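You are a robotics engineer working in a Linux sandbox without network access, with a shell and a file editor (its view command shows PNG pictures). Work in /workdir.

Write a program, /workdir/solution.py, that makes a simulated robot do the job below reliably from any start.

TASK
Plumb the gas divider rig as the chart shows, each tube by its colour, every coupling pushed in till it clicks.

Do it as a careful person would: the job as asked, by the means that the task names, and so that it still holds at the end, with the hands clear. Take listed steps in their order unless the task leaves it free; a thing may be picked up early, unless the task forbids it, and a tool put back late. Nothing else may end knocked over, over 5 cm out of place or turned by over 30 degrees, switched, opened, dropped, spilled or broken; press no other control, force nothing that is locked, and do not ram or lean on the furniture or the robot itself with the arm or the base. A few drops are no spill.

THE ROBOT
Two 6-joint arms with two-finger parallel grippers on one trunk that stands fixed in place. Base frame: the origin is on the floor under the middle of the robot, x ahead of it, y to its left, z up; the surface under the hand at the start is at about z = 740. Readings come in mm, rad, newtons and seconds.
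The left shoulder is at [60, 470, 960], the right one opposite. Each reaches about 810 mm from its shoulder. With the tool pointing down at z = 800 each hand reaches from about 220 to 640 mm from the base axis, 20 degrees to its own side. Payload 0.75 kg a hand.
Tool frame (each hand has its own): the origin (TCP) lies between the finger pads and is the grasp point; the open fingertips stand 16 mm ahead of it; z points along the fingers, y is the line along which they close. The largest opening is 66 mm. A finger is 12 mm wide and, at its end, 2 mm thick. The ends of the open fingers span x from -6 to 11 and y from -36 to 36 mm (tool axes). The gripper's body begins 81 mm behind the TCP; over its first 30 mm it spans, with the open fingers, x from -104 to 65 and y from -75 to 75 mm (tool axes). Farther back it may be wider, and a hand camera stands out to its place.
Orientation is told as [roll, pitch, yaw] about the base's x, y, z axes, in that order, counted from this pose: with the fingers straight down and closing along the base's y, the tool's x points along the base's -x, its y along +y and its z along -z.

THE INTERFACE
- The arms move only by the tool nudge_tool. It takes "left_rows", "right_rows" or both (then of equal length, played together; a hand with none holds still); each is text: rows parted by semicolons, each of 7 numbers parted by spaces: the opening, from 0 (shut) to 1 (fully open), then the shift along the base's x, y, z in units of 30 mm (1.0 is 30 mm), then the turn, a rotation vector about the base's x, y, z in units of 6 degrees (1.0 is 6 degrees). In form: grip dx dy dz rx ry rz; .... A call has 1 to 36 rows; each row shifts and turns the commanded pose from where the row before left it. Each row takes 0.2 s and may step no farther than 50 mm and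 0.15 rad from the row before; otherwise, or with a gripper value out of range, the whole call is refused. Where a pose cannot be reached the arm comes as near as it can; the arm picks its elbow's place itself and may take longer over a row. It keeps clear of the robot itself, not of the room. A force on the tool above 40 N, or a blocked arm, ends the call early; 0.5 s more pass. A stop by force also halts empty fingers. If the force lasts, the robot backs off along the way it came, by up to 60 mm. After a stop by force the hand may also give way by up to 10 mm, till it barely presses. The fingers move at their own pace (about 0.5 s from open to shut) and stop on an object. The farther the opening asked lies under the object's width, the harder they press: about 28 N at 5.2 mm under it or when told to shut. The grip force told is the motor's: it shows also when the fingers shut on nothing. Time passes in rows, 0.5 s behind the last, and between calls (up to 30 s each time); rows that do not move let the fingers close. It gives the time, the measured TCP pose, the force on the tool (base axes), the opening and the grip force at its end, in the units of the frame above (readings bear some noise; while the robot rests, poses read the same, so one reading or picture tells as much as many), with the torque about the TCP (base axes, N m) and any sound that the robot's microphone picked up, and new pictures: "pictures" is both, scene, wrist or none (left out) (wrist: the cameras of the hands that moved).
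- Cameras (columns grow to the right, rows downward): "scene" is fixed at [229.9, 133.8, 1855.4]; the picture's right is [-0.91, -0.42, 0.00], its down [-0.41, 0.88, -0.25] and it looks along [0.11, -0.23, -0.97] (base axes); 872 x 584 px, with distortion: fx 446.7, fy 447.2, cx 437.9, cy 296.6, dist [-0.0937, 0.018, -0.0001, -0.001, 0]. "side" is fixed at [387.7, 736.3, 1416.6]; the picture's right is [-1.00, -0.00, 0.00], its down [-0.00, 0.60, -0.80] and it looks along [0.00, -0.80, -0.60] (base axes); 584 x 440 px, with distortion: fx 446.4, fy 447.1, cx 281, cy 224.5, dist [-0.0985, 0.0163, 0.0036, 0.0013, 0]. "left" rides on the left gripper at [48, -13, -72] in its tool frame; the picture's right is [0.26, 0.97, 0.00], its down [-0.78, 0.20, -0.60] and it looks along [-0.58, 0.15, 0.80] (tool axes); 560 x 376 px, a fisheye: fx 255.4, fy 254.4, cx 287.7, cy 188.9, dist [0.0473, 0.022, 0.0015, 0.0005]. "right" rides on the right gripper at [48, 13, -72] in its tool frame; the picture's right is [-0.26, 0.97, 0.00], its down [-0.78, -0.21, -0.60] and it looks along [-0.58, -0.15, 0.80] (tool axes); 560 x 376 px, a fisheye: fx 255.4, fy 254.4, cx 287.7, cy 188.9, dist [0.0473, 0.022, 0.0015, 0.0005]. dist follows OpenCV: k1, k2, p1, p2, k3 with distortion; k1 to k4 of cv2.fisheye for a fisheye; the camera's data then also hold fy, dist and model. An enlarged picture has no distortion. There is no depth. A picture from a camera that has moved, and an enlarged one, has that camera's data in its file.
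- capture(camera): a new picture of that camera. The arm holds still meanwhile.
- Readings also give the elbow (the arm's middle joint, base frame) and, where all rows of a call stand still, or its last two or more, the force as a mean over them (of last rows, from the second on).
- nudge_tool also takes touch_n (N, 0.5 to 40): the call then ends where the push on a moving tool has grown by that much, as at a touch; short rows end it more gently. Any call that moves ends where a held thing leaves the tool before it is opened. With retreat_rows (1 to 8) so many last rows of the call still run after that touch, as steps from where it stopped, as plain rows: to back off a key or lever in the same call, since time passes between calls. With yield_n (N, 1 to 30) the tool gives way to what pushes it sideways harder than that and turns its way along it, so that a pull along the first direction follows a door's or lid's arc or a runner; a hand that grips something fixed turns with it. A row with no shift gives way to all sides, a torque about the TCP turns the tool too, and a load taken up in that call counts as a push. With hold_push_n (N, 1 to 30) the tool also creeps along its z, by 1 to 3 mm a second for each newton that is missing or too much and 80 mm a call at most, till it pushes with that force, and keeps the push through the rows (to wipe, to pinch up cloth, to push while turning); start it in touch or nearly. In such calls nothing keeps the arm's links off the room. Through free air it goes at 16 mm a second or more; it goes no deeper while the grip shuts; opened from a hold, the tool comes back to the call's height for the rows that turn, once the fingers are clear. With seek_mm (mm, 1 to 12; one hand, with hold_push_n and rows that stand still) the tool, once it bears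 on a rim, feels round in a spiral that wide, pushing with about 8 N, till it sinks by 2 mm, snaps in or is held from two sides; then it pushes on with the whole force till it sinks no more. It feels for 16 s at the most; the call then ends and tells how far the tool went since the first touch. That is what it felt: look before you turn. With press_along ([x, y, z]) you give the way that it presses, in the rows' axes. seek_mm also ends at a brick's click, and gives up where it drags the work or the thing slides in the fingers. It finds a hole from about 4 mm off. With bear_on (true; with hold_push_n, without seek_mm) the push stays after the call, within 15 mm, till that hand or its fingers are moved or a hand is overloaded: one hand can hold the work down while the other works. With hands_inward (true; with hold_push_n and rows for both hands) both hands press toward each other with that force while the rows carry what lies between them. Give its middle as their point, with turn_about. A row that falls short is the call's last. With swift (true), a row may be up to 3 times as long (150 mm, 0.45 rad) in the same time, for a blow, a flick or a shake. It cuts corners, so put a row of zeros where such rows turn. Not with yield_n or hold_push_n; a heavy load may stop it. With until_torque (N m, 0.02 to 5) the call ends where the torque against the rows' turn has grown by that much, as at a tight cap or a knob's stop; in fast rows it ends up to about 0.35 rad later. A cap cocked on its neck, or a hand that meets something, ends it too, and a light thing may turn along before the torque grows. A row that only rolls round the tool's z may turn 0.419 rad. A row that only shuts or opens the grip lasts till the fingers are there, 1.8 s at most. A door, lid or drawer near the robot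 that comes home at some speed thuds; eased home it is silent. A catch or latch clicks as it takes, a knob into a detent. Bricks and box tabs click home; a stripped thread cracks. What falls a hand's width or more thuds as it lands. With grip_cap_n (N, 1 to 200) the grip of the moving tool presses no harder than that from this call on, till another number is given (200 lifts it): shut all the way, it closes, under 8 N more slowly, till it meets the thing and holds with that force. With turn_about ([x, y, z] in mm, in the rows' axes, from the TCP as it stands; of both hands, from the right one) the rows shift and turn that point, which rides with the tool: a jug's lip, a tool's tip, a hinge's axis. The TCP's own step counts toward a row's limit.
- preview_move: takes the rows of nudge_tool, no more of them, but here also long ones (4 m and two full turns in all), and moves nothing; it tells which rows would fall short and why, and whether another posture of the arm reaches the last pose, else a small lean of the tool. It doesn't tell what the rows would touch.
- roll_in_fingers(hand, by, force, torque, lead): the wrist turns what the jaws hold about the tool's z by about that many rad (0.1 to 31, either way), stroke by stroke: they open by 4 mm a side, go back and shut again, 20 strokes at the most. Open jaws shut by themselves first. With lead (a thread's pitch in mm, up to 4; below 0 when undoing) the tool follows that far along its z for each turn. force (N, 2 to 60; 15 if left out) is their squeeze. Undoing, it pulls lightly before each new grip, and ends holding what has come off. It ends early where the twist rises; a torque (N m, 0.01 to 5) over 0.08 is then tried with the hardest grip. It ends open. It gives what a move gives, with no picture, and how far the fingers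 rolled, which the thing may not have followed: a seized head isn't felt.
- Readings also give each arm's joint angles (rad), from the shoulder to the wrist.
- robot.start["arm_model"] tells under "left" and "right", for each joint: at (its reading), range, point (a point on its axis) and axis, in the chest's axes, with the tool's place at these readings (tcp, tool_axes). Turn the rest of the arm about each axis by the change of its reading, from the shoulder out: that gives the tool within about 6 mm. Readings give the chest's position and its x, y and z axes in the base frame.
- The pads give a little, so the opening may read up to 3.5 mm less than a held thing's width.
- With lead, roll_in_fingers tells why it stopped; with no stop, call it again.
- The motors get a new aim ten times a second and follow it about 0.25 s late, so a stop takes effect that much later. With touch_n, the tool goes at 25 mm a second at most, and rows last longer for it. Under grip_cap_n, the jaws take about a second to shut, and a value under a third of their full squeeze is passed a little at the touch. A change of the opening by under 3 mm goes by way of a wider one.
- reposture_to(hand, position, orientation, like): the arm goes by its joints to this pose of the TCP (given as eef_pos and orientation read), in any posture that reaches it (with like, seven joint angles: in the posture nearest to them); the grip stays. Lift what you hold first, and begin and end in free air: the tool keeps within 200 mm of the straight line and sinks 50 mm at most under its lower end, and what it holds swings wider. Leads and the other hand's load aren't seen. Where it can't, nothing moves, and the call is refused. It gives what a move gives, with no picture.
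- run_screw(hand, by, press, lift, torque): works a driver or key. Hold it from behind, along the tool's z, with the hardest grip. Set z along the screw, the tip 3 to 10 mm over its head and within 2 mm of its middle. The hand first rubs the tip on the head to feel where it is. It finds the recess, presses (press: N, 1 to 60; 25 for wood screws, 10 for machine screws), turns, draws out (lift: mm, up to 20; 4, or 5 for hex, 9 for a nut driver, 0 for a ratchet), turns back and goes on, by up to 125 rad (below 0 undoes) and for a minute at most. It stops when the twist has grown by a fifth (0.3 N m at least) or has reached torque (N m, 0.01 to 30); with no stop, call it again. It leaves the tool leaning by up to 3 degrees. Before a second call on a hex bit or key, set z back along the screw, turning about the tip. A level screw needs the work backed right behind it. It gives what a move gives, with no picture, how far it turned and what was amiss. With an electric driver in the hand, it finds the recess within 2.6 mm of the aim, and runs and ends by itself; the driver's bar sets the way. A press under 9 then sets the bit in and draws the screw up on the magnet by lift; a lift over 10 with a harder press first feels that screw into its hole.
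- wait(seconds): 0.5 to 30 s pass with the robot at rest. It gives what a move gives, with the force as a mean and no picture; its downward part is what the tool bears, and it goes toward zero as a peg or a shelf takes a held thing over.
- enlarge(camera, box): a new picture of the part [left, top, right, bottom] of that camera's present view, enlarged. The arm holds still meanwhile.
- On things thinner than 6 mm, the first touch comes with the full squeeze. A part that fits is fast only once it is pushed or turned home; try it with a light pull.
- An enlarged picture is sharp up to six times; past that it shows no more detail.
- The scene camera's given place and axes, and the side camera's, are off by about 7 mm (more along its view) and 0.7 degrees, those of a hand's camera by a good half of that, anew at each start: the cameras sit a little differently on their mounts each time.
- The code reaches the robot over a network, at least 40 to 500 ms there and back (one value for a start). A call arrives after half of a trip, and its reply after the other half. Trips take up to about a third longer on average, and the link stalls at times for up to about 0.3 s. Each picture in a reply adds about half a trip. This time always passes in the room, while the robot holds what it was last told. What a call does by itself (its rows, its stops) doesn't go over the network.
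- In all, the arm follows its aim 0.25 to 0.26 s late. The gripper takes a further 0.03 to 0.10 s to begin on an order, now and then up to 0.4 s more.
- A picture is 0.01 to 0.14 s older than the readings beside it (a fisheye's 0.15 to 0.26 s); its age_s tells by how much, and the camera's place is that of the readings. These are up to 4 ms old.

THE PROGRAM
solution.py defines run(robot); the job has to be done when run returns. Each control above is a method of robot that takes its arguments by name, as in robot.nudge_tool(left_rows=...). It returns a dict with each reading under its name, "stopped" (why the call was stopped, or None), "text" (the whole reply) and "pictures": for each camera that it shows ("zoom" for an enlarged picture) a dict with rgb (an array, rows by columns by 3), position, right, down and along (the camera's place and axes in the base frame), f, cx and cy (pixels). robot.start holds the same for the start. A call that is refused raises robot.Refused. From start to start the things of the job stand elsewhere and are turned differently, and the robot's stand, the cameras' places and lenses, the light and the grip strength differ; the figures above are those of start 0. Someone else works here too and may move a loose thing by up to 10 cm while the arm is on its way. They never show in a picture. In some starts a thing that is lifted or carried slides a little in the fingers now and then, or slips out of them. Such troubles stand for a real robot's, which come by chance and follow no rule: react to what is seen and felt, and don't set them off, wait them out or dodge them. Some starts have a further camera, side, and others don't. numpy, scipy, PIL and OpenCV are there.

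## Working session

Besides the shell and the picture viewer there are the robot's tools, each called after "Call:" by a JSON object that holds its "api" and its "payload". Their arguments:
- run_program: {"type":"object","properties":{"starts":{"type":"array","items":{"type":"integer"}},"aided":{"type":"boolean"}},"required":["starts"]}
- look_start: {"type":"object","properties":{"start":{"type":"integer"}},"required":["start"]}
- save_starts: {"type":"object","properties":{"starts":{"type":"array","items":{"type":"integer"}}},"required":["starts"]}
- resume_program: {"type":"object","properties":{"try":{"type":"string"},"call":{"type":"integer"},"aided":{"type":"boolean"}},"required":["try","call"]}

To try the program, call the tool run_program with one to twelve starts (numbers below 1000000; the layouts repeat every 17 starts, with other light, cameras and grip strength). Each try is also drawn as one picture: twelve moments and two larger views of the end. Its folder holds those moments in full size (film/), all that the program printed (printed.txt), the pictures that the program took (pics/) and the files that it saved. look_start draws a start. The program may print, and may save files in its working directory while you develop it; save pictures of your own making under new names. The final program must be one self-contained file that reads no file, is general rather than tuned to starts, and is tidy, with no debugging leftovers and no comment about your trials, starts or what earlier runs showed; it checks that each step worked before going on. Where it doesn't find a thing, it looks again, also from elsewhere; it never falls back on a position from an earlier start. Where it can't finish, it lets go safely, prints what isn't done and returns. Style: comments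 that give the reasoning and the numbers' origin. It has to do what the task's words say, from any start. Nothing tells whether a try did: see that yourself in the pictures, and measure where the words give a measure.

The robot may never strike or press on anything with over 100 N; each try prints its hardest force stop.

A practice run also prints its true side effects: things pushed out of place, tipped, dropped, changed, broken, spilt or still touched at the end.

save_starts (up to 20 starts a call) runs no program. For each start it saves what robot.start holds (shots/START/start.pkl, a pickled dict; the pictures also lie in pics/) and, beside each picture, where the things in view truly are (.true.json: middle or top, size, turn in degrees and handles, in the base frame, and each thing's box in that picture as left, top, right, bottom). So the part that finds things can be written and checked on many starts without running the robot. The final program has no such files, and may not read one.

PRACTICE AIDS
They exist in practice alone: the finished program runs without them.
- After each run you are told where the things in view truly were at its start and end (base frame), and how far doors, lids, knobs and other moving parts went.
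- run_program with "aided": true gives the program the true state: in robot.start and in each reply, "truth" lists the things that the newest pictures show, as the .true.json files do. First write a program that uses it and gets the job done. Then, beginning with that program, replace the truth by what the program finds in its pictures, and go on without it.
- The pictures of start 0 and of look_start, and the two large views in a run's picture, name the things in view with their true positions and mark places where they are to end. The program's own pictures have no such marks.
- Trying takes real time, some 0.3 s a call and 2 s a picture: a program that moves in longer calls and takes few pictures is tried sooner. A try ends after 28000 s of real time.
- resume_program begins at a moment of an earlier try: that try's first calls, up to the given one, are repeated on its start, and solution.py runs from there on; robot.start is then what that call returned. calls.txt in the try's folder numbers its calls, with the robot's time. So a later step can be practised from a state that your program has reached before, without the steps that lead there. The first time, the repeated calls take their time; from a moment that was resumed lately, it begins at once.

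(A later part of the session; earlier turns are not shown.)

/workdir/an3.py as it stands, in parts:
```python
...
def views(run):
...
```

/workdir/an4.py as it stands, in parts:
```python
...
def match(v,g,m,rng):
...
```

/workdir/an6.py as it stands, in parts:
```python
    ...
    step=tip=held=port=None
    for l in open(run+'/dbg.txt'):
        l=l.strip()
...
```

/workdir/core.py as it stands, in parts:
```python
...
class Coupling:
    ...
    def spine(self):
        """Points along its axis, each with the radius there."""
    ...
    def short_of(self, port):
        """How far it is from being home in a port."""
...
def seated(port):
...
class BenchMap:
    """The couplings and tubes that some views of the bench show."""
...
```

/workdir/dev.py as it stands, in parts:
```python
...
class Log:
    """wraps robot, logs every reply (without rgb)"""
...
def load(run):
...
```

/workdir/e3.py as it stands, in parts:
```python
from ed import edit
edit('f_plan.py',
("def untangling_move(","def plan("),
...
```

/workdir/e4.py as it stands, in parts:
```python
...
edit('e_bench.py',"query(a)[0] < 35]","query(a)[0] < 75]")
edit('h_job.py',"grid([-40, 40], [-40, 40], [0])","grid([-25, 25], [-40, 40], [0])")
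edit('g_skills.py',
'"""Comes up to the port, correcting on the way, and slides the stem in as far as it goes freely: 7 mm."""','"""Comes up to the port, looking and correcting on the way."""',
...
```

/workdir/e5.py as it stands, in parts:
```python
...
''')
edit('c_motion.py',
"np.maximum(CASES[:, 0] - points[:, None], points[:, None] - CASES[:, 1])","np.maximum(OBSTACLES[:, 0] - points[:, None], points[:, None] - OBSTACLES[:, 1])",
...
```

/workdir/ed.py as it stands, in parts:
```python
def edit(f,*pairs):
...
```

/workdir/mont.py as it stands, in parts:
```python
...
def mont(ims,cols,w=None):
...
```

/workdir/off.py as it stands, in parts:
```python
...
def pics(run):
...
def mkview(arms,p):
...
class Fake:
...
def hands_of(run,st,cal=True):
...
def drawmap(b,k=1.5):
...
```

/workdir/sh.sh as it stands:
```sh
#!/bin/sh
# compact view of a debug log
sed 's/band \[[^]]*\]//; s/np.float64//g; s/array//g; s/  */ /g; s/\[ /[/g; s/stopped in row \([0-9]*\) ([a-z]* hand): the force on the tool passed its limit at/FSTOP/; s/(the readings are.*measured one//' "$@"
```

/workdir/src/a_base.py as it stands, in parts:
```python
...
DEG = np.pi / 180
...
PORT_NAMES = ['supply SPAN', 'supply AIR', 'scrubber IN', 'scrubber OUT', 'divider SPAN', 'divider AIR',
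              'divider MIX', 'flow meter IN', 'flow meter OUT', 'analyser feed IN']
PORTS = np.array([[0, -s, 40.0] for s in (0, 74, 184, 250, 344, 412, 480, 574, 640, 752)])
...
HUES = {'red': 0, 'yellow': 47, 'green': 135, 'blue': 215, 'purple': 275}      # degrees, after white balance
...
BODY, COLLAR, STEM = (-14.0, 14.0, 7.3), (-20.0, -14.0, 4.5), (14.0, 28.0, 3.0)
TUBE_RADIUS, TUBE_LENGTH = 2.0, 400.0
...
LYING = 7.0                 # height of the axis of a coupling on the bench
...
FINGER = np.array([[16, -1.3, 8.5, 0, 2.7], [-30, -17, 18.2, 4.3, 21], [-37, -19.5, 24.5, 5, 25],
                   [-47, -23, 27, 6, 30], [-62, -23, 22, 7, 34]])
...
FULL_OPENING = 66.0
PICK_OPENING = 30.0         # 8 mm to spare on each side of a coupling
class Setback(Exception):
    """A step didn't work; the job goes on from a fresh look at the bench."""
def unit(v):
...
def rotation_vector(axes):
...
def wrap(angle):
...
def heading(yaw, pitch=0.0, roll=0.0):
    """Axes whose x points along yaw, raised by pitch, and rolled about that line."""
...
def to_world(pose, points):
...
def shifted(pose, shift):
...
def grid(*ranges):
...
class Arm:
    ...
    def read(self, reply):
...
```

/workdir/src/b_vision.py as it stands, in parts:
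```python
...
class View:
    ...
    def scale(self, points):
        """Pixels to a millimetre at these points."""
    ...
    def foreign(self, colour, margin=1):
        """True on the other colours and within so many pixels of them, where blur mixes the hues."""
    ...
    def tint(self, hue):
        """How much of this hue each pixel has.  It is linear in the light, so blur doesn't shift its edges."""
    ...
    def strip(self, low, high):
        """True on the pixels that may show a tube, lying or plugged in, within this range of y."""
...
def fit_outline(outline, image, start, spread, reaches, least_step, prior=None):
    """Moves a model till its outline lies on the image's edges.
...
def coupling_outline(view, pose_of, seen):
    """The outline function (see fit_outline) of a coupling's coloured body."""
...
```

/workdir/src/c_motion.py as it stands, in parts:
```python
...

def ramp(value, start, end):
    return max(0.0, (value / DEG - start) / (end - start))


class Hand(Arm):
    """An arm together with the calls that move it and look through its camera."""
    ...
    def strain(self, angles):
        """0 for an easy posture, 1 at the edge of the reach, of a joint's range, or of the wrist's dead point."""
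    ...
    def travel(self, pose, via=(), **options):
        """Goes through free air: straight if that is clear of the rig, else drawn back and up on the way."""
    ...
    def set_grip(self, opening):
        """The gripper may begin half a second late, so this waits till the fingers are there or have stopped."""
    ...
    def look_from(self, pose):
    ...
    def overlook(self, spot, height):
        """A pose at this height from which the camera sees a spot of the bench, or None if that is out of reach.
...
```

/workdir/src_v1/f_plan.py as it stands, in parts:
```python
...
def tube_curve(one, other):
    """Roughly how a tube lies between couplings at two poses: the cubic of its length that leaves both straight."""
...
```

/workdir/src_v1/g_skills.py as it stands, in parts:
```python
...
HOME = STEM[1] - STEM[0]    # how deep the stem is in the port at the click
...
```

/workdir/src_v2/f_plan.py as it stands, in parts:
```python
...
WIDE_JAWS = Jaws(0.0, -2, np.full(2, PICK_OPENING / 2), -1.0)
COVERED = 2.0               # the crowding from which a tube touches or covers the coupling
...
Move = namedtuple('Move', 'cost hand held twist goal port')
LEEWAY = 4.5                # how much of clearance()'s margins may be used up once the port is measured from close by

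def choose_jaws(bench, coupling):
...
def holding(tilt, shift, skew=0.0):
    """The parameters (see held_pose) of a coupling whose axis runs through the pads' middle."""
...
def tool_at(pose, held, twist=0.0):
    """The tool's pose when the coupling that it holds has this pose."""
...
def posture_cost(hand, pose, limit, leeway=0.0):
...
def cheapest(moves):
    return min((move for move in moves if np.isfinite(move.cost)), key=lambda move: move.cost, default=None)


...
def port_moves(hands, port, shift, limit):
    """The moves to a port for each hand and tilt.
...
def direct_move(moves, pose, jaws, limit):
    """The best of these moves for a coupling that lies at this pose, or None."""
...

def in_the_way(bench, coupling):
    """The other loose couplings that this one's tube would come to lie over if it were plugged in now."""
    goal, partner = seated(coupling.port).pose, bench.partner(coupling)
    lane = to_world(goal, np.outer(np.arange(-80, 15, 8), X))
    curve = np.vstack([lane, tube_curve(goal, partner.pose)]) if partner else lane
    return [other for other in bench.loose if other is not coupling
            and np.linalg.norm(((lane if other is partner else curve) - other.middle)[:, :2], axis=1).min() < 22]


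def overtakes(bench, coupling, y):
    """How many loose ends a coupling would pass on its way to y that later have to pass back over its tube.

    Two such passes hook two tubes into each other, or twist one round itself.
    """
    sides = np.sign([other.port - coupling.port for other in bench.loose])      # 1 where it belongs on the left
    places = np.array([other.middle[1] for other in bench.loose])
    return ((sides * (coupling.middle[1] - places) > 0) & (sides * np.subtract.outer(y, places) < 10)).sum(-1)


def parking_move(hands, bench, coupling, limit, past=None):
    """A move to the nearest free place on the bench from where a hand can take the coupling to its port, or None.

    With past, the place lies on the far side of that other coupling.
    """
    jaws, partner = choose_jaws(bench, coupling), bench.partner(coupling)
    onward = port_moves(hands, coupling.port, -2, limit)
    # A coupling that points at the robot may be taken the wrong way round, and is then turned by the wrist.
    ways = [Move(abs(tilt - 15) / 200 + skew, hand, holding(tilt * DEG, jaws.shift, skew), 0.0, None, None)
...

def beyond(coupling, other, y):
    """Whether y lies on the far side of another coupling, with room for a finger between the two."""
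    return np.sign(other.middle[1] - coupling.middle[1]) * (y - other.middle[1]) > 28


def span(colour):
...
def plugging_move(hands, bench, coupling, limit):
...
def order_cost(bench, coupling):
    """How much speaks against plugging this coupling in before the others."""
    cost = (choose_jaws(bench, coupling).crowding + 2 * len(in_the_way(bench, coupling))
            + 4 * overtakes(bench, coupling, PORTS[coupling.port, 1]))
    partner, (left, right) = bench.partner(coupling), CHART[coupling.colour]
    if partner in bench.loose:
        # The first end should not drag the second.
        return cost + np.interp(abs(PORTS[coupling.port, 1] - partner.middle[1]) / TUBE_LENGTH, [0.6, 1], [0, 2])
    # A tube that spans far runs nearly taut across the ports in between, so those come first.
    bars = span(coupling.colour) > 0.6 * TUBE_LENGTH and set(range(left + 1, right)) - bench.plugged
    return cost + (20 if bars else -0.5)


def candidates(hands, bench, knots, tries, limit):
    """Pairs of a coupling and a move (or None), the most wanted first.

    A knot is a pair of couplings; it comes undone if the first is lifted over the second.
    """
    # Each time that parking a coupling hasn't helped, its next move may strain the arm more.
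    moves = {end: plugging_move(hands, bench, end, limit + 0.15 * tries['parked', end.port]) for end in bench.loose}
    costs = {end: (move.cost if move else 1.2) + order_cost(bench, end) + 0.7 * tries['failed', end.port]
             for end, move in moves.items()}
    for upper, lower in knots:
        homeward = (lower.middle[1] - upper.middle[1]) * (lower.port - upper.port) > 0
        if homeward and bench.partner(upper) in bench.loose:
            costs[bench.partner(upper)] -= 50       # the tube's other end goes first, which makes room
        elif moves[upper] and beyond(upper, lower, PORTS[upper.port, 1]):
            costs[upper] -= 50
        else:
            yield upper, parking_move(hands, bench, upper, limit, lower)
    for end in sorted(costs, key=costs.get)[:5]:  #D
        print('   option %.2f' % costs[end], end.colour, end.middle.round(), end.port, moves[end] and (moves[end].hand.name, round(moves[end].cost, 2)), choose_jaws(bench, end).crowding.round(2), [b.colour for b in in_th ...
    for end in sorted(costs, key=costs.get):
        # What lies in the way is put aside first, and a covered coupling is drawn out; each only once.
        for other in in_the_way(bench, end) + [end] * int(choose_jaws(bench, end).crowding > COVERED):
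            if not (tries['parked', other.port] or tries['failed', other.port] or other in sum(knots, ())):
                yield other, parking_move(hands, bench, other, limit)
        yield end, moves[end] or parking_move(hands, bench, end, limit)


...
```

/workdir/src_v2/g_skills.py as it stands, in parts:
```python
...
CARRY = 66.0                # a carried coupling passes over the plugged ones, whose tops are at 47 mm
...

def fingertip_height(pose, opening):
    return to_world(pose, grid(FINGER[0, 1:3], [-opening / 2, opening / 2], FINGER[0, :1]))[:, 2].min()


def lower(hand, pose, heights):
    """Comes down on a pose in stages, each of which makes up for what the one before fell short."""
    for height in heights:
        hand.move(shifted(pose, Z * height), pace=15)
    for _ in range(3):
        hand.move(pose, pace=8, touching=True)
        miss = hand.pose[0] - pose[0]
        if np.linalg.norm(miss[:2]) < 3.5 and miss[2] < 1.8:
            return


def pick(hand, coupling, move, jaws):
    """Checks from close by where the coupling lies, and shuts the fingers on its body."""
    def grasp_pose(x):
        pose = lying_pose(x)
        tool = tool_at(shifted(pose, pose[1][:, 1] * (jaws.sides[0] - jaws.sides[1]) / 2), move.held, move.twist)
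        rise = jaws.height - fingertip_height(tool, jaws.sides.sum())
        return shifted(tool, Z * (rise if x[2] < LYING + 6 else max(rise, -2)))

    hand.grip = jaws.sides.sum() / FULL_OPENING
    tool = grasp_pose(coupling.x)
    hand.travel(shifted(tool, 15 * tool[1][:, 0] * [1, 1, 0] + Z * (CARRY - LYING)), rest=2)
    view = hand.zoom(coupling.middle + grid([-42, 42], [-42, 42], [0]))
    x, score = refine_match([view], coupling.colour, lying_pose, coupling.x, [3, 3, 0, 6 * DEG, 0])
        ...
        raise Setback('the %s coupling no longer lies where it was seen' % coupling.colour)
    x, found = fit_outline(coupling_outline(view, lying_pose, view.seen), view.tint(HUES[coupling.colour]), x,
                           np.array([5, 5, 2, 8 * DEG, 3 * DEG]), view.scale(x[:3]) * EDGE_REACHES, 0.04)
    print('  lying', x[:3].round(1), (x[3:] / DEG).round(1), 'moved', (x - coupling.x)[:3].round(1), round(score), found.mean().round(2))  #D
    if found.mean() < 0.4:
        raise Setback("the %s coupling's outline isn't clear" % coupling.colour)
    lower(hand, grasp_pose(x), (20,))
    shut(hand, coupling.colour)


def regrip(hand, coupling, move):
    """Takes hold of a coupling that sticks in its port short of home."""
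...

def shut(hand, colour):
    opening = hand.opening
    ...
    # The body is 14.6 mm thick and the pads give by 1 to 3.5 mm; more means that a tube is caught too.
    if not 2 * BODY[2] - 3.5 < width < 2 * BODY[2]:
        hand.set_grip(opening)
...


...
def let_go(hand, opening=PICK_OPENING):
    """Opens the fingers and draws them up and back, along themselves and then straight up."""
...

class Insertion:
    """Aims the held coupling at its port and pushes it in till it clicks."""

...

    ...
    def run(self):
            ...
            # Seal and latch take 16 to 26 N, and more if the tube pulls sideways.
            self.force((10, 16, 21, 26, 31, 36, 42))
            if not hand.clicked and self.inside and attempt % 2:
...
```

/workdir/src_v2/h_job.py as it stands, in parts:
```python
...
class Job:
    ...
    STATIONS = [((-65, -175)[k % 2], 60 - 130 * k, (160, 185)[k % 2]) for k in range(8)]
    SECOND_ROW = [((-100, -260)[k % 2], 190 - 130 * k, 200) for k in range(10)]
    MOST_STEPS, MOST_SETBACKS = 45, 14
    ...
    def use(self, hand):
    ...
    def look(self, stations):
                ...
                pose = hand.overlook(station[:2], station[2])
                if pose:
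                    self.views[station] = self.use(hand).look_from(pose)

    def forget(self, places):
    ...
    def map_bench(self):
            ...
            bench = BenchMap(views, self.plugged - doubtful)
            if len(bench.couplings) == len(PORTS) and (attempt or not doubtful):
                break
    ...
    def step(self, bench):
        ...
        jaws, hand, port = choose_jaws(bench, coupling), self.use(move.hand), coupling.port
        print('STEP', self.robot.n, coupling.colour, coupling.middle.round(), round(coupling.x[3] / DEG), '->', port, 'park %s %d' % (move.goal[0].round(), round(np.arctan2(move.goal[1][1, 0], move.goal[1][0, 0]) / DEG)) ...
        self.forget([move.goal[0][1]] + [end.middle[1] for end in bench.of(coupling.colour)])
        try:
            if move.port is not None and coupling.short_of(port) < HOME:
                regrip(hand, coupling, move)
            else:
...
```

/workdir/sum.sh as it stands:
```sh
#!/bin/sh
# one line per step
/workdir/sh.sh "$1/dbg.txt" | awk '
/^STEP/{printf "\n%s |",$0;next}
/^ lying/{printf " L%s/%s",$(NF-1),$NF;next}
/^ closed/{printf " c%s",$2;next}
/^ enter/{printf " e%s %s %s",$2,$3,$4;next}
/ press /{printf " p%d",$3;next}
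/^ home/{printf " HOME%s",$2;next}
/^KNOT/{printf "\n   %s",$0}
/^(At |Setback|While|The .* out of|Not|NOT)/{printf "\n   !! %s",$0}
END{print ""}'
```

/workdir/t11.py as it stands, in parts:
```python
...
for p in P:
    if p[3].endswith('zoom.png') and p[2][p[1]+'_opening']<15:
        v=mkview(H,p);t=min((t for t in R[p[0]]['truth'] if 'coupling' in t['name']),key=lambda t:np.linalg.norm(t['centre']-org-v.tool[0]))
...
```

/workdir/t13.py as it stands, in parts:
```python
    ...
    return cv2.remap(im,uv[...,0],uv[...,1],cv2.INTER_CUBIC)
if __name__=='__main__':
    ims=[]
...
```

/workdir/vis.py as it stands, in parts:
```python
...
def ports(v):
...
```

```bash
cd /workdir && cat > e6.py <<'EOF'
from ed import edit
edit('f_plan.py',
'''LEEWAY = 4.5 ''','''# A pull on a tube, between two poses of the tool.
Tug = namedtuple('Tug', 'cost hand start goal')
LIMITS = (0.55, 1.0)        # of Hand.strain(): easy moves are sought first
LEEWAY = 4.5 ''',
('def in_the_way','def overtakes'),
'''def course(bench, coupling, pose):
    """Points along a coupling and its tube as they would lie if the coupling were taken to this pose."""
    lane, partner = to_world(pose, np.outer(np.arange(-80, 15, 8), X)), bench.partner(coupling)
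    return np.vstack([lane, tube_curve(pose, partner.pose)[:-2]]) if partner else lane


def in_the_way(bench, coupling, pose):
    """The other loose couplings that this one's tube would then lie over, or too near for a finger."""
    points = course(bench, coupling, pose)
    return [other for other in bench.loose
            if other is not coupling and np.linalg.norm((points - other.middle)[:, :2], axis=1).min() < 22]


''',
('def parking_move','def beyond'),
'''def parking_spots(bench, coupling, yields_to=None, past=None):
    """Places to lay a coupling down, each as what speaks against it and the pose in which it will come to rest.

    They keep off the future tube of the coupling that it yields to, and lie on the far side of the one to get past.
    """
    spots = grid(np.arange(-190, -69, 20), np.arange(PORTS[-1, 1] - 60, 70, 10), [LYING], [0], [0])
    if past:
        spots = spots[beyond(coupling, past, spots[:, 1])]
    # In the way are the other tubes and couplings, and the lanes before the other empty ports.
    things = [points for colour, points in bench.tubes.items() if colour != coupling.colour]
    things += [other.spine()[:, :3] for other in bench.couplings if other is not coupling]
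    things.append(grid(np.arange(-100, 0, 10), np.delete(PORTS[:, 1], [coupling.port, *bench.plugged]), [0]))
    if yields_to:
        things.append(course(bench, yields_to, seated(yields_to.port).pose))
    room = cKDTree(np.vstack(things)[:, :2]).query(spots[:, :2], 2)[0][:, 1]
    costs = (np.linalg.norm(spots[:, :3] - coupling.middle, axis=1) / 100 + (36 - room).clip(0) / 6
             + 3 * overtakes(bench, coupling, spots[:, 1]))
    partner = bench.partner(coupling)
    if partner:
        # Once it is let go, its tube springs and turns a coupling away from the other end, by 35 degrees at 220 mm.
        spots[:, 3] = np.arctan2(spots[:, 1] - partner.middle[1], 0.8 * TUBE_LENGTH)
        slack = max(0.7 * TUBE_LENGTH, span(coupling.colour))
        costs += (np.linalg.norm(spots[:, :3] - partner.middle, axis=1) - slack).clip(0) / 20
    if past:
        # It has to get past the other's tube, not just its coupling, and so lie no farther ahead.
        costs += (spots[:, 0] - past.middle[0]).clip(0) / 100
    return [(cost + 2.5 * len(in_the_way(bench, coupling, pose)), pose)
            for cost, pose in zip(costs, map(lying_pose, spots))]


def parking_move(hands, bench, coupling, spots, limit, dead_end=1.5):
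    """A move to the best of these places, or None.

    dead_end is the added cost of a place from which no hand can take the coupling on to its port.
    """
    jaws, onward = choose_jaws(bench, coupling), port_moves(hands, coupling.port, WIDE_JAWS.shift, limit)
    # A coupling that points at the robot may be taken the wrong way round, and is then turned by the wrist.
    ways = [Move(abs(tilt - 15) / 200 + skew, hand, holding(tilt * DEG, jaws.shift, skew), 0.0, None, None)
            for hand, tilt, skew in itertools.product(hands, (0, 15, 30, 45), (0, np.pi))]
    picks = list(filter(None, (direct_move([way], coupling.pose, jaws, limit) for way in ways)))
    if not picks or (not onward and np.isinf(dead_end)):
        return None
    # It is best laid down half way to the heading that it will spring to.
    options = [(cost + abs(yaw - rotation_vector(at_rest[1])[2] / 2), yaw, at_rest)
               for cost, at_rest in spots for yaw in np.arange(-60, 61, 20) * DEG]
    best = None
    for cost, yaw, at_rest in sorted(options, key=lambda option: option[0]):
        if best and best.cost <= cost:
            break
        goal = at_rest[0], heading(yaw)
        move = cheapest(pick._replace(cost=pick.cost + posture_cost(pick.hand, tool_at(goal, pick.held), limit))
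                        for pick in picks)
        if move:
            handy = all(direct_move(onward, pose, WIDE_JAWS, limit) for pose in (at_rest, goal))
            best = cheapest([best, move._replace(cost=cost + (0 if handy else dead_end), goal=goal)])
    return best


def tugging_move(hands, bench, coupling):
    """For a coupling that can't be gripped: a pull on the nearest free piece of its tube, toward the open bench."""
    tube = bench.tubes[coupling.colour]
    tube = tube[tube[:, 2] < LYING]
    things = np.vstack([points for colour, points in bench.tubes.items() if colour != coupling.colour]
                       + [other.spine()[:, :3] for other in bench.couplings])
    free = tube[cKDTree(things[:, :2]).query(tube[:, :2], 2)[0][:, 1] > 20]
    pull = 60 * unit((np.r_[-130, PORTS[coupling.port, 1], coupling.middle[2]] - coupling.middle) * [1, 0.25, 1])
    for point in sorted(free, key=lambda point: np.linalg.norm(point - to_world(coupling.pose, -40 * X)))[::3]:
        piece = tube[np.linalg.norm(tube - point, axis=1) < 12]
        if len(piece) < 8:
            continue
        middle = piece.mean(0)
        along = np.linalg.svd((piece - middle)[:, :2], full_matrices=False)[2][0]
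        pose = middle, heading(wrap(2 * np.arctan2(along[1], along[0])) / 2)
        tugs = []
        for hand, tilt, twist in itertools.product(hands, (0, 15, 30, 45), (0, -20, 20)):
            start = tool_at(pose, holding(tilt * DEG, 0), twist * DEG)
            start = shifted(start, -Z * (fingertip_height(start, PICK_OPENING) - WIDE_JAWS.height))
            goal = shifted(start, pull + 8 * Z)
            cost = posture_cost(hand, start, 1) + posture_cost(hand, goal, 1) + (tilt + abs(twist)) / 60
            tugs.append(Tug(cost, hand, start, goal))
        if cheapest(tugs):
            return cheapest(tugs)
    return None


''',
"(move for move in moves if np.isfinite(move.cost))","(move for move in moves if move and np.isfinite(move.cost))",
"2 * len(in_the_way(bench, coupling))\n","2 * len(in_the_way(bench, coupling, seated(coupling.port).pose))\n",
('def candidates',None),
'''def candidates(hands, bench, knots, tries):
    """Pairs of a coupling and a move (or None), the most wanted first.

    A knot is a pair of couplings; it comes undone if the first is lifted over the second.
    """
    def aside(end, **where):
        spots = parking_spots(bench, end, **where)
        return ((end, parking_move(hands, bench, end, spots, limit)) for limit in LIMITS)

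    def direct(end, limit):
        # Each time that parking a coupling hasn't helped, its next move may strain the arm more.
        return plugging_move(hands, bench, end, limit + 0.15 * tries['parked', end.port])

    moves = {end: direct(end, LIMITS[0]) for end in bench.loose}
    costs = {end: (move.cost if move else 1.2) + order_cost(bench, end)
             + 0.7 * (tries['failed', end.port] + tries['tugged', end.port]) for end, move in moves.items()}
    for upper, lower in knots:
        homeward = (lower.middle[1] - upper.middle[1]) * (lower.port - upper.port) > 0
        if homeward and bench.partner(upper) in bench.loose:
            costs[bench.partner(upper)] -= 50       # the tube's other end goes first, which makes room
        elif moves[upper] and beyond(upper, lower, PORTS[upper.port, 1]):
            costs[upper] -= 50
        else:
            yield from aside(upper, past=lower)
    for end in sorted(costs, key=costs.get)[:5]:  #D
        print('   option %.2f' % costs[end], end.colour, end.middle.round(), end.port, moves[end] and (moves[end].hand.name, round(moves[end].cost, 2)), choose_jaws(bench, end).crowding.round(2), [b.colour for b in in_the_way(bench, end, seated(end.port).pose)])  #D
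    for end in sorted(costs, key=costs.get):
        port = end.port
        if end.short_of(port) > HOME:
            # What lies in the way is put aside first, but only once.  A covered coupling is drawn out.
            for other in in_the_way(bench, end, seated(port).pose):
                if not (tries['parked', other.port] or tries['failed', other.port] or other in sum(knots, ())):
                    yield from aside(other, yields_to=end)
            if tries['failed', port] >= 2 + 2 * tries['tugged', port]:
                yield end, tugging_move(hands, bench, end)
            if choose_jaws(bench, end).crowding > COVERED and tries['parked', port] < 3:
                yield from aside(end)
        for limit in LIMITS:
            yield end, direct(end, limit)
            yield end, parking_move(hands, bench, end, parking_spots(bench, end), limit, np.inf)
        yield end, tugging_move(hands, bench, end)


def plan(hands, bench, knots, tries):
    """The coupling to move next, and the move."""
    for coupling, move in candidates(hands, bench, knots, tries):
        if move:
            return coupling, move
    raise Setback('no loose coupling is in sight and in reach')


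''')
edit('g_skills.py',
('def fingertip_height','def lower'),'',
'''    x, found = fit_outline(coupling_outline(view, lying_pose, view.seen), view.tint(HUES[coupling.colour]), x,
''','''    seen = view.seen * ~view.foreign(coupling.colour, int(view.scale(x[:3])))
    x, found = fit_outline(coupling_outline(view, lying_pose, seen), view.tint(HUES[coupling.colour]), x,
''',
'''round(score), found.mean().round(2))  #D
    if found.mean() < 0.4:''','''len(found), round(score), found.mean().round(2))  #D
    if found.sum() < max(15, 0.4 * len(found)):''',
'''    shut(hand, coupling.colour)


def regrip''','''    # While a coupling is merely drawn out from under a tube, it does no harm if the fingers catch that too.
    shut(hand, coupling.colour, 2 * TUBE_RADIUS if move.port is None and jaws.crowding > COVERED else 0)


def regrip''',
"def shut(hand, colour):","def shut(hand, colour, spare=0):",
"< width < 2 * BODY[2]:","< width < 2 * BODY[2] + spare:",
'''class Insertion:''','''def tug(hand, move):
    """Pinches a tube lightly and draws it over the bench.  The next map shows what that has done."""
    hand.grip = 20 / FULL_OPENING
    hand.travel(shifted(move.start, Z * (CARRY - LYING)))
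    lower(hand, move.start, (20,))
    hand.set_grip(TUBE_RADIUS)
    print('  closed', hand.opening)  #D
    hand.move(shifted(move.start, 8 * Z), move.goal, pace=10)
    let_go(hand, 20)


class Insertion:''',
"(10, 16, 21, 26, 31, 36, 42)","(10, 17, 22, 25, 28, 32, 37, 42)")
edit('c_motion.py','def ramp(','''def fingertip_height(pose, opening):
    return to_world(pose, grid(FINGER[0, 1:3], [-opening / 2, opening / 2], FINGER[0, :1]))[:, 2].min()


def ramp(''')
edit('h_job.py',
"190 - 130 * k, 200) for k in range(10)]","190 - 120 * k, 200) for k in range(10)]",
'''                if pose:
                    self.views[station] = self.use(hand).look_from(pose)
''','''                try:
                    if pose and self.tries['stopped', station] < 2:
                        self.views[station] = self.use(hand).look_from(pose)
                except Setback:
                    self.tries['stopped', station] += 1
                    raise
''',
'''            if len(bench.couplings) == len(PORTS) and (attempt or not doubtful):''',
'''            misled = any(end.faint and self.tries['failed', end.port] for end in bench.loose)
            if len(bench.couplings) == len(PORTS) and not misled and (attempt or not doubtful):''',
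"""        print('STEP', self.robot.n, coupling.colour, coupling.middle.round(), round(coupling.x[3] / DEG), '->', port, 'park""","""        print('STEP', self.robot.n, 'TUG', coupling.colour, coupling.middle.round(), move.hand.name, move.start[0].round(), move.goal[0].round()) if isinstance(move, Tug) else print('STEP', self.robot.n, coupling.colour, coupling.middle.round(), round(coupling.x[3] / DEG), '->', port, 'park""",
'''        try:
            if move.port is not None and''','''        if isinstance(move, Tug):
            self.tries['tugged', port] += 1
            tug(hand, move)
            return
        try:
            if move.port is not None and''')
EOF
python3 e6.py && ./build.sh && cat > t17.py <<'EOF'
# re-plan at the logged steps of a run, from the newest station views before each step
from off import *
import time,re,io,contextlib
def steps(run):
    out=[];plugged=set()
    for l in open(run+'/dbg.txt'):
        if l.startswith('STEP'): out.append((int(l.split()[1]),set(plugged),l.strip()))
        m=re.match('The .* clicked into (.*)\.',l)
        if m: plugged.add(PORT_NAMES.index(m.group(1)))
    return out
def station_views(H,P,upto):
    hs=list(H.values());V={}
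    for stn in Job.STATIONS:
        h=hs[0] if stn[1]>hs[0].shoulder[0][1]-hs[0].told_shoulder[1] else hs[1];pose=h.overlook(stn[:2],stn[2])
        if not pose: print('no station',stn);continue
        for p in P[::-1]:
            if 0<p[0]<=upto and p[1]==h.name and not p[3].endswith('zoom.png'):
                h.read(p[2])
                if np.linalg.norm(h.pose[0]-pose[0])<20: V[stn]=mkview(H,p);break
    return list(V.values())
if __name__=='__main__':
    run=sys.argv[1];st,lg,P=pics(run);H=hands_of(run,st);hs=list(H.values());ims=[]
    for n,plugged,line in steps(run):
        if len(sys.argv)>2 and str(n) not in sys.argv[2:]:continue
        buf=io.StringIO()
        with contextlib.redirect_stdout(buf):
            V=station_views(H,P,n);t=time.time();b=BenchMap(V,plugged);t1=time.time();c,m=plan(hs,b,[],Counter())
        if len(sys.argv)>2:print(buf.getvalue())
        print(re.sub(' +',' ',line)[:70],'|| now',len(V),len(b.couplings),[e.colour for e in b.loose if e.faint],c.colour,c.port,type(m).__name__,m.hand.name,m.goal[0].round(),'%.1f %.1f'%(t1-t,time.time()-t1))
        ims.append(drawmap(b,1.))
    cv2.imwrite('v/a.png',mont(ims,2,760))
EOF
python3 t17.py runs/015_start28 & python3 t17.py runs/015_start29 > /tmp/o29; wait; cat /tmp/o29
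```

```text
STEP 26 purple [ -66. -560. 7.] -33 -> 8 park [-150. -402. 7.] 20 righ || now 8 10 [] blue 5 Move right [ -14. -412.   40.] 3.2 0.3
STEP 44 yellow [ -60. -233. 7.] -9 -> 2 park [ -70. -212. 7.] 0 left [ || now 8 9 [] purple 8 Move right [ -14. -640.   40.] 4.3 0.3
STEP 61 blue [-121. -355. 7.] 15 -> 3 right [45. 0.] 0 0.67 -2 [15. 15 || now 8 9 [] yellow 2 Move left [ -14. -184.   40.] 4.1 0.5
STEP 91 blue [-109. -432. 7.] -2 -> 5 park [-150. -362. 7.] 0 right [1 || now 8 10 ['yellow'] green 6 Move right [ -14. -480.   40.] 5.5 0.3
STEP 119 green [ -62. -714. 7.] -35 -> 6 right [30. 0.] 0 0.0 -2 [15.  || now 8 10 [] green 6 Move right [ -14. -480.   40.] 4.0 0.3
STEP 144 green [-107. -779. 7.] -47 -> 7 right [30. 0.] 0 0.16 -2 [15. || now 8 10 [] green 7 Move right [ -14. -574.   40.] 4.7 0.2
STEP 170 red [-139. -139. 7.] -5 -> 0 left [25. 0.] 0 0.02 -2 [15. 8.8 || now 8 10 [] red 0 Move left [-14.   0.  40.] 3.2 0.2
STEP 196 yellow [ -67. -213. 7.] 5 -> 2 left [40. 0.] 0 0.06 -2 [15. 1 || now 8 10 ['red'] yellow 2 Move left [ -14. -184.   40.] 2.3 0.2
STEP 329 yellow [ -48. -154. 7.] -11 -> 1 left [30. 0.] 0 0.0 -2 [15.  || now 8 10 [] yellow 1 Move left [-14. -74.  40.] 2.3 0.2
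STEP 27 red [-92. -60. 7.] -2 -> 0 left [20. 0.] 10 0.16 -2 [15. 15.]  || now 8 10 [] red 0 Move left [-14.   0.  40.] 3.4 0.4
STEP 53 yellow [-109. -189. 7.] -29 -> 1 left [20. 0.] 0 0.06 -2 [15.  || now 8 10 [] yellow 1 Move left [-14. -74.  40.] 3.2 0.3
STEP 83 yellow [-144. -257. 7.] -27 -> 2 left [40. 0.] 0 0.11 -2 [15.  || now 8 10 [] yellow 2 Move left [ -14. -184.   40.] 3.0 0.3
STEP 115 blue [ -78. -260. 7.] 2 -> 3 left [40. 0.] 0 0.05 -2 [15. 15. || now 8 9 [] blue 3 Move left [ -14. -250.   40.] 2.6 0.2
STEP 141 purple [ -98. -472. 7.] -5 -> 9 park [-110. -442. 7.] 0 right || now 8 9 [] purple 9 Move right [-110. -442.    7.] 2.5 0.6
STEP 159 green [ -36. -648. 7.] -16 -> 6 right [45. 0.] -10 0.34 -2 [1 || now 8 10 ['purple'] green 6 Move right [ -14. -480.   40.] 3.6 0.2
STEP 188 green [ -58. -725. 7.] -22 -> 7 right [30. 0.] -10 0.12 -2 [1 || now 8 10 [] green 7 Move right [ -14. -574.   40.] 3.5 0.2
STEP 224 purple [-109. -443. 7.] 2 -> 9 right [30. 0.] 0 0.1 -2 [15. 1 || now 8 10 [] purple 9 Move right [ -14. -752.   40.] 2.4 0.2
STEP 252 purple [-110. -408. 7.] 51 -> 8 right [25. 0.] 10 0.88 -2 [15 || now 8 10 [] purple 8 Move right [ -14. -640.   40.] 3.1 0.1
STEP 278 blue [ -74. -341. 7.] 2 -> 5 right [40. 0.] 0 0.06 -2 [15. 15 || now 8 10 [] blue 5 Move right [ -14. -412.   40.] 1.3 0.1
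STEP 333 red [ -39. -121. 7.] -47 -> 4 left [25. 0.] 20 1.96 -2 [15. 1 || now 8 10 [] red 4 Move left [ -14. -344.   40.] 1.0 0.1/workdir/t17.py:8: SyntaxWarning: invalid escape sequence '\.'
  m=re.match('The .* clicked into (.*)\.',l)
/workdir/t17.py:8: SyntaxWarning: invalid escape sequence '\.'
  m=re.match('The .* clicked into (.*)\.',l)
```

```bash
cd /workdir && sed -i "s/re.match('The/re.match(r'The/" t17.py && (python3 t17.py runs/015_start28 44 196 | sed 's/  */ /g; s/np.float64//') ; sed -n '60,85p' runs/015_start28/dbg.txt | grep -v " err " | sed 's/  */ /g; s/np.float64//'
```

```text
 spot red [-132.5 -139.2 7. ] [-139.2 -138.5 7. ] [-5. 0.] 597 3
 spot red [-148.5 -219.6 7. ] [-147.8 -218.8 7. ] [-7. 0.] 618 3
 spot blue [-112.2 -432.3 7. ] [-111.5 -432.3 7. ] [15. 0.] 572 3
 spot blue [-122.6 -355.2 7. ] [-121.9 -355.2 7. ] [15. 0.] 572 3
 spot green [-107.3 -781. 7. ] [-108. -781. 7.] [-37. 0.] 492 3
 spot green [ -60.7 -716. 7. ] [ -62.4 -714.2 7. ] [-35. 0.] 483 3
 spot purple [ -81.8 -597.2 7. ] [ -82.5 -596.4 7. ] [-9. 0.] 547 3
 spot purple [-161. -393.7 37. ] [-150.6 -401.4 7. ] [18. 0.] 95 3
 spot purple [-147.7 -401.9 7. ] [-150.4 -401.1 7. ] [18. 0.] 92 3
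 spot yellow [ -45.7 -154.2 7. ] [ -47.5 -153.5 7. ] [-7. 0.] 708 3
 spot yellow [ -57.9 -233.5 7. ] [ -59.7 -232.7 7. ] [-9. 0.] 726 3
 option 0.15 purple [ -83. -596. 7.] 8 ('right', (0.65)) 0.0 []
 option 0.27 blue [-111. -432. 7.] 5 ('right', (0.27)) 0.0 []
 option 0.76 green [ -62. -714. 7.] 6 ('right', (0.0)) 0.0 []
 option 1.22 red [-139. -138. 7.] 0 ('left', (0.02)) 1.2 []
 option 1.93 red [-148. -219. 7.] 4 None 0.73 []

STEP 44 yellow [ -60. -233. 7.] -9 -> 2 park [ -70. -212. 7.] 0 left [ || now 8 9 [] purple 8 Move right [ -14. -640. 40.] 4.3 0.3
 spot red [-149.2 -215.4 7. ] [-148.2 -217.2 7. ] [-7. 0.] 247 3
 spot blue [-145.3 -367.8 7. ] [-146. -367.8 7. ] [-11. 0.] 613 3
 spot purple [-149.3 -401. 7. ] [-150.8 -401. 7. ] [18. 0.] 551 3
 spot purple [ -79.8 -597.6 7. ] [ -83. -596.9 7. ] [-9. 0.] 533 3
 spot yellow [ -45.7 -154.5 7. ] [ -47.4 -153.7 7. ] [-9. 0.] 702 3
 spot yellow [ -65.1 -211.6 11. ] [ -66.6 -212.9 7. ] [5. 0.] 523 3
 option 0.06 yellow [ -67. -213. 7.] 2 ('left', (0.06)) 0.0 []
 option 1.75 purple [ -83. -597. 7.] 9 ('right', (0.25)) 0.11 []
 option 2.00 yellow [ -47. -154. 7.] 1 ('left', (0.0)) 0.0 ['red']
 option 4.55 purple [-151. -401. 7.] 8 ('right', (0.55)) 0.0 []
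 option 5.50 blue [-146. -368. 7.] 5 ('right', (0.0)) 0.0 ['purple']

STEP 196 yellow [ -67. -213. 7.] 5 -> 2 left [40. 0.] 0 0.06 -2 [15. 1 || now 8 10 ['red'] yellow 2 Move left [ -14. -184. 40.] 2.4 0.2
 closed 12.6
 spot yellow [ -45.7 -154.2 7. ] [ -47.5 -153.5 7. ] [-7. 0.] 708 3
 spot yellow [ -57.9 -233.5 7. ] [ -59.7 -232.7 7. ] [-9. 0.] 726 3
 spot yellow [-126.2 -225.9 7. ] [-129. -225.9 7. ] [-5. 0.] 224 3
 spot yellow [-117.6 -144.6 7. ] [-119.6 -145.4 7. ] [-7. 0.] 152 3
 spot red [-132.5 -139.2 7. ] [-139.5 -138.5 7. ] [-5. 0.] 595 3
 spot red [-148.5 -219.6 7. ] [-147.8 -218.8 7. ] [-5. 0.] 614 3
 spot blue [-111. -432.6 7. ] [-111.7 -432.6 7. ] [15. 0.] 495 3
 spot blue [-120.8 -354. 7. ] [-121.8 -355. 7. ] [15. 0.] 524 3
 spot green [-107.3 -781. 7. ] [-108. -781. 7.] [-37. 0.] 480 3
 spot green [ -60.7 -716. 7. ] [ -62.4 -714.2 7. ] [-35. 0.] 474 3
 spot purple [ -79.3 -597.6 7. ] [ -82.8 -596.9 7. ] [-9. 0.] 536 3
 spot purple [-149.9 -400.7 7. ] [-150.6 -401.4 7. ] [18. 0.] 505 2
KNOT 43 ('blue', 'purple') True [(193, 'blue')]
 option -47.33 blue [-122. -355. 7.] 3 ('right', 0.67) 0.0 ['yellow']
```

```bash
cd /workdir && cat > tail_res.py <<'EOF'


import sys; sys.path.insert(0,'/workdir')
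from dev import Log
import time,pickle
def resumed(robot,run,plugged):
    sys.stdout=open('dbg.txt','w',buffering=1);np.set_printoptions(suppress=True,linewidth=250,legacy='1.25')
    import off
    robot=Log(robot);st=off.pics('/workdir/runs/'+run)[0];cal=pickle.load(open('/workdir/runs/'+run+'/cal.pkl','rb'))
    job=Job(off.Fake(st));job.robot=robot;job.unsurveyed={};job.plugged=set(plugged)
    for h in job.hands:
        h.offsets,h.mount,h.shoulder=cal[h.name];h.knows_rig=True;h.robot=robot;h.read(robot.start);h.grip=0. if h.opening<15 else h.opening/66
    return job
EOF
grep -n "clicked into" -A6 runs/015_start28/dbg.txt | tail -8 | cut -c1-150; grep -n "STEP 333" -B12 runs/015_start29/dbg.txt | cut -c1-150; sed -n '352,358p' runs/015_start28/calls.txt | cut -c1-100
```

```text
--
649:The yellow tube has clicked into supply AIR.
650-    349 left [-34.5 -74.  101.7] err [ 0.6 -0.5 -1.2] [-0.2  0.2 -0.2] q [-36  43  81  31  35 -58] dq [  2   3  -3 -10  -3  11] band [ 3 19  8  3 
651-    350 left [ -67.1 -159.5  160.5] err [ 1.5 -1.2  0.5] [0.  0.1 0.5] q [-37  48  55  -4  66 -23] dq [  0   8 -16   1   9 -10] band [ 3 19  8  3 
652-    351 left [-178.3  -57.3  190.1] err [ 1.6 -0.1  5.1] [-0.4 -0.5 -0.4] q [-39  22  90   4  63 -26] dq [  3 -10  -4  -1   1   9] band [ 3 19  8 
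653-    352 left [-65.2  70.7 158.1] err [-1.7 -0.3 -1.9] [-0.5  0.4  0.1] q [-16  33  81   2  63  -3] dq [  3   0   6 -11  -2   5] band [ 3 19  8  3 
654-    353 left [-209.2  188.1  249.5] err [ 2.4 -2.2  7.8] [ 0.2 -0.4 -0.1] q [ -2   0 105   3  75  -4] dq [-11  -4 -23   4  20 -11] band [ 3 19  8 
655-    354 right [-185.5 -351.9  171.6] err [ -0.8  -4.1 -13.4] [-1.5  0.9 -0.3] q [55 45 58 -9 75 41] dq [-2 19 13 -3 -2  4] band [ 2 23  8  2  3  2
575-    331 right [-188.4 -608.8  188.7] err [-2.4 -2.   3.7] [-0.7 -0.7 -0.3] q [ 37   9 108  -3  60  23] dq [ 11 -16   6 -22   9  25] band [ 5 20 11
576-    332 right [ -68.2 -474.4  149.7] err [  1.4   0.6 -10.3] [-0.6  0.6  0.2] q [41 43 64 -2 69 26] dq [-1 26 -9 -1 -2 -3] band [ 5 20 11  3  6  2
577-      seat red 0 [-1.8  0. ] 549 1
578-      seat yellow 1 [-2.1  0. ] 529 1
579-      seat yellow 2 [-2.1  0.2] 460 1
580-      seat green 6 [-1.2  0. ] 389 1
581-      seat green 7 [-2.1  0. ] 356 2
582-      seat purple 8 [-1.8  0.4] 515 1
583-      seat purple 9 [-0.9 -0.4] 429 1
584-      spot red [ -38.9 -120.8    7. ] [ -38.9 -120.8    7. ] [-47.   0.] 515 3
585-   option 1.46 red [ -39. -121.    7.] 4 ('left', 1.96) 0.0 []
586-    333 right [-164.8 -798.3  254.4] err [-0.3  3.4 13.1] [ 1.2 -0.9 -0.1] q [  0  -1 105   1  75  -1] dq [ -3 -23 -22  22  30  -6] band [ 5 20 11
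587:STEP 333 red [ -39. -121.    7.] -47 -> 4  left [25.  0.] 20 1.96 -2 [15. 15.] -1.0
352 765.1 s nudge_tool
353 767.2 s nudge_tool
354 771.0 s nudge_tool
355 774.4 s nudge_tool
356 776.6 s nudge_tool
357 779.3 s nudge_tool
358 781.6 s nudge_tool
```

```bash
cd /workdir && cat core.py tail_res.py > solution.py && cat >> solution.py <<'EOF'
def run(robot):
    if abs(robot.start['time']-765.1)<3:
        job=resumed(robot,'015_start28',{0,1,2,3,6,7})
    else:
        job=resumed(robot,'015_start29',set(range(10))-{4});job.tries['failed',4]=2;job.active=job.hands[1]
    job.run()
EOF
sed -n '332p' runs/015_start29/calls.txt
```

```text
332 665.0 s nudge_tool
```

Call:
{"api": "resume_program", "payload": {"try": "015_start29", "call": 332}}

```text
start 29: the program ran to its end; ended at 1087 s after 209 calls; force stops 3, the hardest at 40 N; side effects: none; picture: runs/016_start29/film.png
truly, at the start (base frame, mm): yellow tube middle [275.0, 174.0, 744.0]; yellow coupling middle [409.0, 140.0, 747.0], turned -120.0 degrees; yellow coupling middle [374.0, 73.0, 747.0], turned -118.0 degrees; red tube middle [289.0, 236.0, 744.0]; red coupling middle [425.0, 273.0, 747.0], turned -92.0 degrees; red coupling middle [421.0, 196.0, 747.0], turned -92.0 degrees; blue tube middle [317.0, -13.0, 744.0]; blue coupling middle [439.0, 72.0, 747.0], turned -88.0 degrees; blue coupling middle [442.0, -8.0, 747.0], turned -88.0 degrees; green tube middle [342.0, -317.0, 743.0]; green coupling middle [482.0, -318.0, 747.0], turned -107.0 degrees; green coupling middle [459.0, -394.0, 747.0], turned -107.0 degrees; purple tube middle [290.0, -87.0, 743.0]; purple coupling middle [427.0, -61.0, 747.0], turned -96.0 degrees; purple coupling middle [420.0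, -140.0, 747.0], turned -96.0 degrees
truly, at the end (base frame, mm): yellow tube middle [414.0, 142.0, 767.0]; yellow coupling middle [503.0, 257.0, 780.0], turned -88.0 degrees; yellow coupling middle [503.0, 148.0, 780.0], turned -90.0 degrees; red tube middle [412.0, 170.0, 762.0]; red coupling middle [503.0, 332.0, 779.0], turned -90.0 degrees; red coupling middle [502.0, -12.0, 780.0], turned -91.0 degrees; blue tube middle [377.0, -24.0, 756.0]; blue coupling middle [502.0, 82.0, 780.0], turned -90.0 degrees; blue coupling middle [503.0, -80.0, 780.0], turned -89.0 degrees; green tube middle [371.0, -202.0, 758.0]; green coupling middle [503.0, -148.0, 780.0], turned -90.0 degrees; green coupling middle [502.0, -242.0, 780.0], turned -89.0 degrees; purple tube middle [371.0, -369.0, 757.0]; purple coupling middle [503.0, -308.0, 780.0], turned -90.0 degrees; purple coupling middle [503.0, -420.0, 780.0], turned -90.0 degrees; bridge tube middle [378.0, 830.0, 773.0], turned -90.0 degrees
```

Call:
{"api": "resume_program", "payload": {"try": "015_start28", "call": 352}}

```text
start 28: the program ran to its end; ended at 1218 s after 242 calls; force stops 5, the hardest at 47 N; side effects: none; picture: runs/017_start28/film.png
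truly, at the start (base frame, mm): yellow tube middle [381.0, 88.0, 744.0]; yellow coupling middle [521.0, 127.0, 747.0], turned -99.0 degrees; yellow coupling middle [509.0, 48.0, 747.0], turned -99.0 degrees; red tube middle [291.0, 116.0, 743.0]; red coupling middle [428.0, 142.0, 747.0], turned -96.0 degrees; red coupling middle [420.0, 63.0, 747.0], turned -96.0 degrees; blue tube middle [322.0, -147.0, 744.0]; blue coupling middle [446.0, -72.0, 747.0], turned -75.0 degrees; blue coupling middle [456.0, -150.0, 747.0], turned -74.0 degrees; green tube middle [373.0, -391.0, 743.0]; green coupling middle [505.0, -436.0, 747.0], turned -126.0 degrees; green coupling middle [459.0, -501.0, 747.0], turned -126.0 degrees; purple tube middle [368.0, -257.0, 744.0]; purple coupling middle [501.0, -280.0, 747.0], turned -124.0 degrees; purple coupling middle [485.0, -316.0, 747.0], turned -99.0 degrees
truly, at the end (base frame, mm): yellow tube middle [432.0, 119.0, 759.0]; yellow coupling middle [552.0, 208.0, 780.0], turned -90.0 degrees; yellow coupling middle [551.0, 98.0, 780.0], turned -89.0 degrees; red tube middle [451.0, 109.0, 758.0]; red coupling middle [553.0, 282.0, 780.0], turned -90.0 degrees; red coupling middle [553.0, -62.0, 780.0], turned -89.0 degrees; blue tube middle [424.0, -46.0, 755.0]; blue coupling middle [553.0, 32.0, 780.0], turned -90.0 degrees; blue coupling middle [553.0, -130.0, 780.0], turned -89.0 degrees; green tube middle [422.0, -238.0, 758.0]; green coupling middle [553.0, -198.0, 780.0], turned -89.0 degrees; green coupling middle [553.0, -292.0, 780.0], turned -90.0 degrees; purple tube middle [423.0, -427.0, 757.0]; purple coupling middle [553.0, -358.0, 780.0], turned -89.0 degrees; purple coupling middle [553.0, -470.0, 780.0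], turned -90.0 degrees
```

```bash
cd /workdir && cp core.py solution.py; ./sum.sh runs/016_start29; ./sum.sh runs/017_start28; python3 mont.py v/a.png 2 760 runs/016_start29/map*.png runs/017_start28/map*.png
```

```text
STEP 9 TUG red [-39. -121. 7.] left [-175. 40. 15.] [-226. 9. 23.] | c3.4
   !! Setback: the left arm stopped in row 2 (left hand): the held thing left the tool; the commanded pose is now the measured one
STEP 27 TUG red [-39. -120. 7.] left [-159. 38. 15.] [-210. 7. 23.] | c3.4
   !! Setback: the left arm stopped in row 3 (left hand): the held thing left the tool; the commanded pose is now the measured one
STEP 46 TUG red [-39. -120. 7.] left [-168. 47. 15.] [-219. 16. 23.] | c3.4
   !! Setback: the left arm stopped in row 2 (left hand): the held thing left the tool; the commanded pose is now the measured one
STEP 65 TUG red [-39. -120. 7.] left [-143. 45. 15.] [-194. 13. 23.] | c3.4
STEP 78 TUG red [-39. -120. 7.] left [-166. 24. 15.] [-217. -8. 23.] | c4.2
   !! The red coupling has come out of supply SPAN.
STEP 100 red [-49. -1. 7.] 5 -> 0 left [20. 0.] 10 0.16 -2 [15. 15.] -1.0 | L495/1.0 c12.8 e[5.4 0.3 -0.6] p10 p17 p22 p25 HOME[13.2
STEP 126 TUG red [-37. -121. 7.] left [-161. 4. 15.] [-212. -27. 23.] | c3.8
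   !! The red coupling has come out of supply SPAN.
STEP 149 red [-65. 1. 7.] 11 -> 0 left [20. 0.] 0 0.11 -2 [15. 15.] -1.0 | L515/1.0 c12.6 e[4.5 -0.2 -0.4] p10 p17 p22 p25 p28 p32
   !! At supply SPAN, the left arm FSTOP 40 N  HOME[12.7
STEP 177 red [-35. -120. 7.] -40 -> 4 left [25. 0.] 20 1.59 -2 [15. 15.] -1.0 | L532/0.97 c12.6 e[5.8 -0.1 0.1] p10 p17 p22 HOME[12.8

   KNOT 11 ('blue', 'purple') False []
STEP 11 purple [-83. -596. 7.] -9 -> 9 right [35. 0.] 0 0.25 -2 [10.8 15. ] -1.0 | L520/0.99 c12.6 e[6.3 -0. -0.4] p10 p17 p22 p25 HOME[13.7
STEP 38 purple [-151. -401. 7.] 60 -> 8 right [25. 0.] 10 0.72 -2 [15. 15.] -1.0 | L496/0.99 c12.9 e[5.3 -0.4 -0.3] p10 p17 p22 p25 HOME[14.5
STEP 64 blue [-144. -366. 7.] -13 -> 5 right [30. 0.] 0 0.0 -2 [15. 15.] -1.0 | L488/0.99 c12.9 e[4.4 0. -0.3] p10 p17 p22 p25
   !! At divider AIR, the right arm FSTOP 40 N  HOME[13.4
STEP 91 red [-145. -218. 7.] -40 -> 4 park [-150. -302. 7.] -20 left [15. 0.] 0 0.87 -2 [8.8 8.8] 3.0 | L421/0.98 c1.7
   !! Setback: the fingers shut to 1.7 mm on the red coupling
STEP 113 red [-147. -223. 7.] -49 -> 4 park [-150. -302. 7.] -20 left [15. 0.] 0 0.82 -2 [8.8 8.8] 3.0 | L417/1.0 c13.3
   !! Setback: the left arm stopped in row 5 (left hand): the arm was blocked; the commanded pose is now the measured one
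STEP 140 TUG red [-113. -281. 7.] left [-206. -42. 15.] [-250. -82. 23.] | c2.4
   !! The red coupling has come out of supply SPAN.
STEP 163 red [-68. 3. 7.] 37 -> 0 left [25. 0.] 0 0.02 -2 [15. 15.] -1.0 | L501/0.99 c12.6 e[5.9 -0.1 0.1] p10 p17 p22 p25 HOME[12.9
STEP 191 red [-113. -282. 7.] -42 -> 4 park [-130. -312. 7.] -20 left [30. 0.] 0 0.39 -2 [15. 15.] -1.0 | L429/1.0 c12.6
STEP 211 red [-130. -313. 7.] -49 -> 4 right [30. 0.] 20 1.3 -2 [15. 15.] -1.0 | L475/1.0 c12.9 e[4. -0. 0.] p10 p17 p22 p25 HOME[13.6
```

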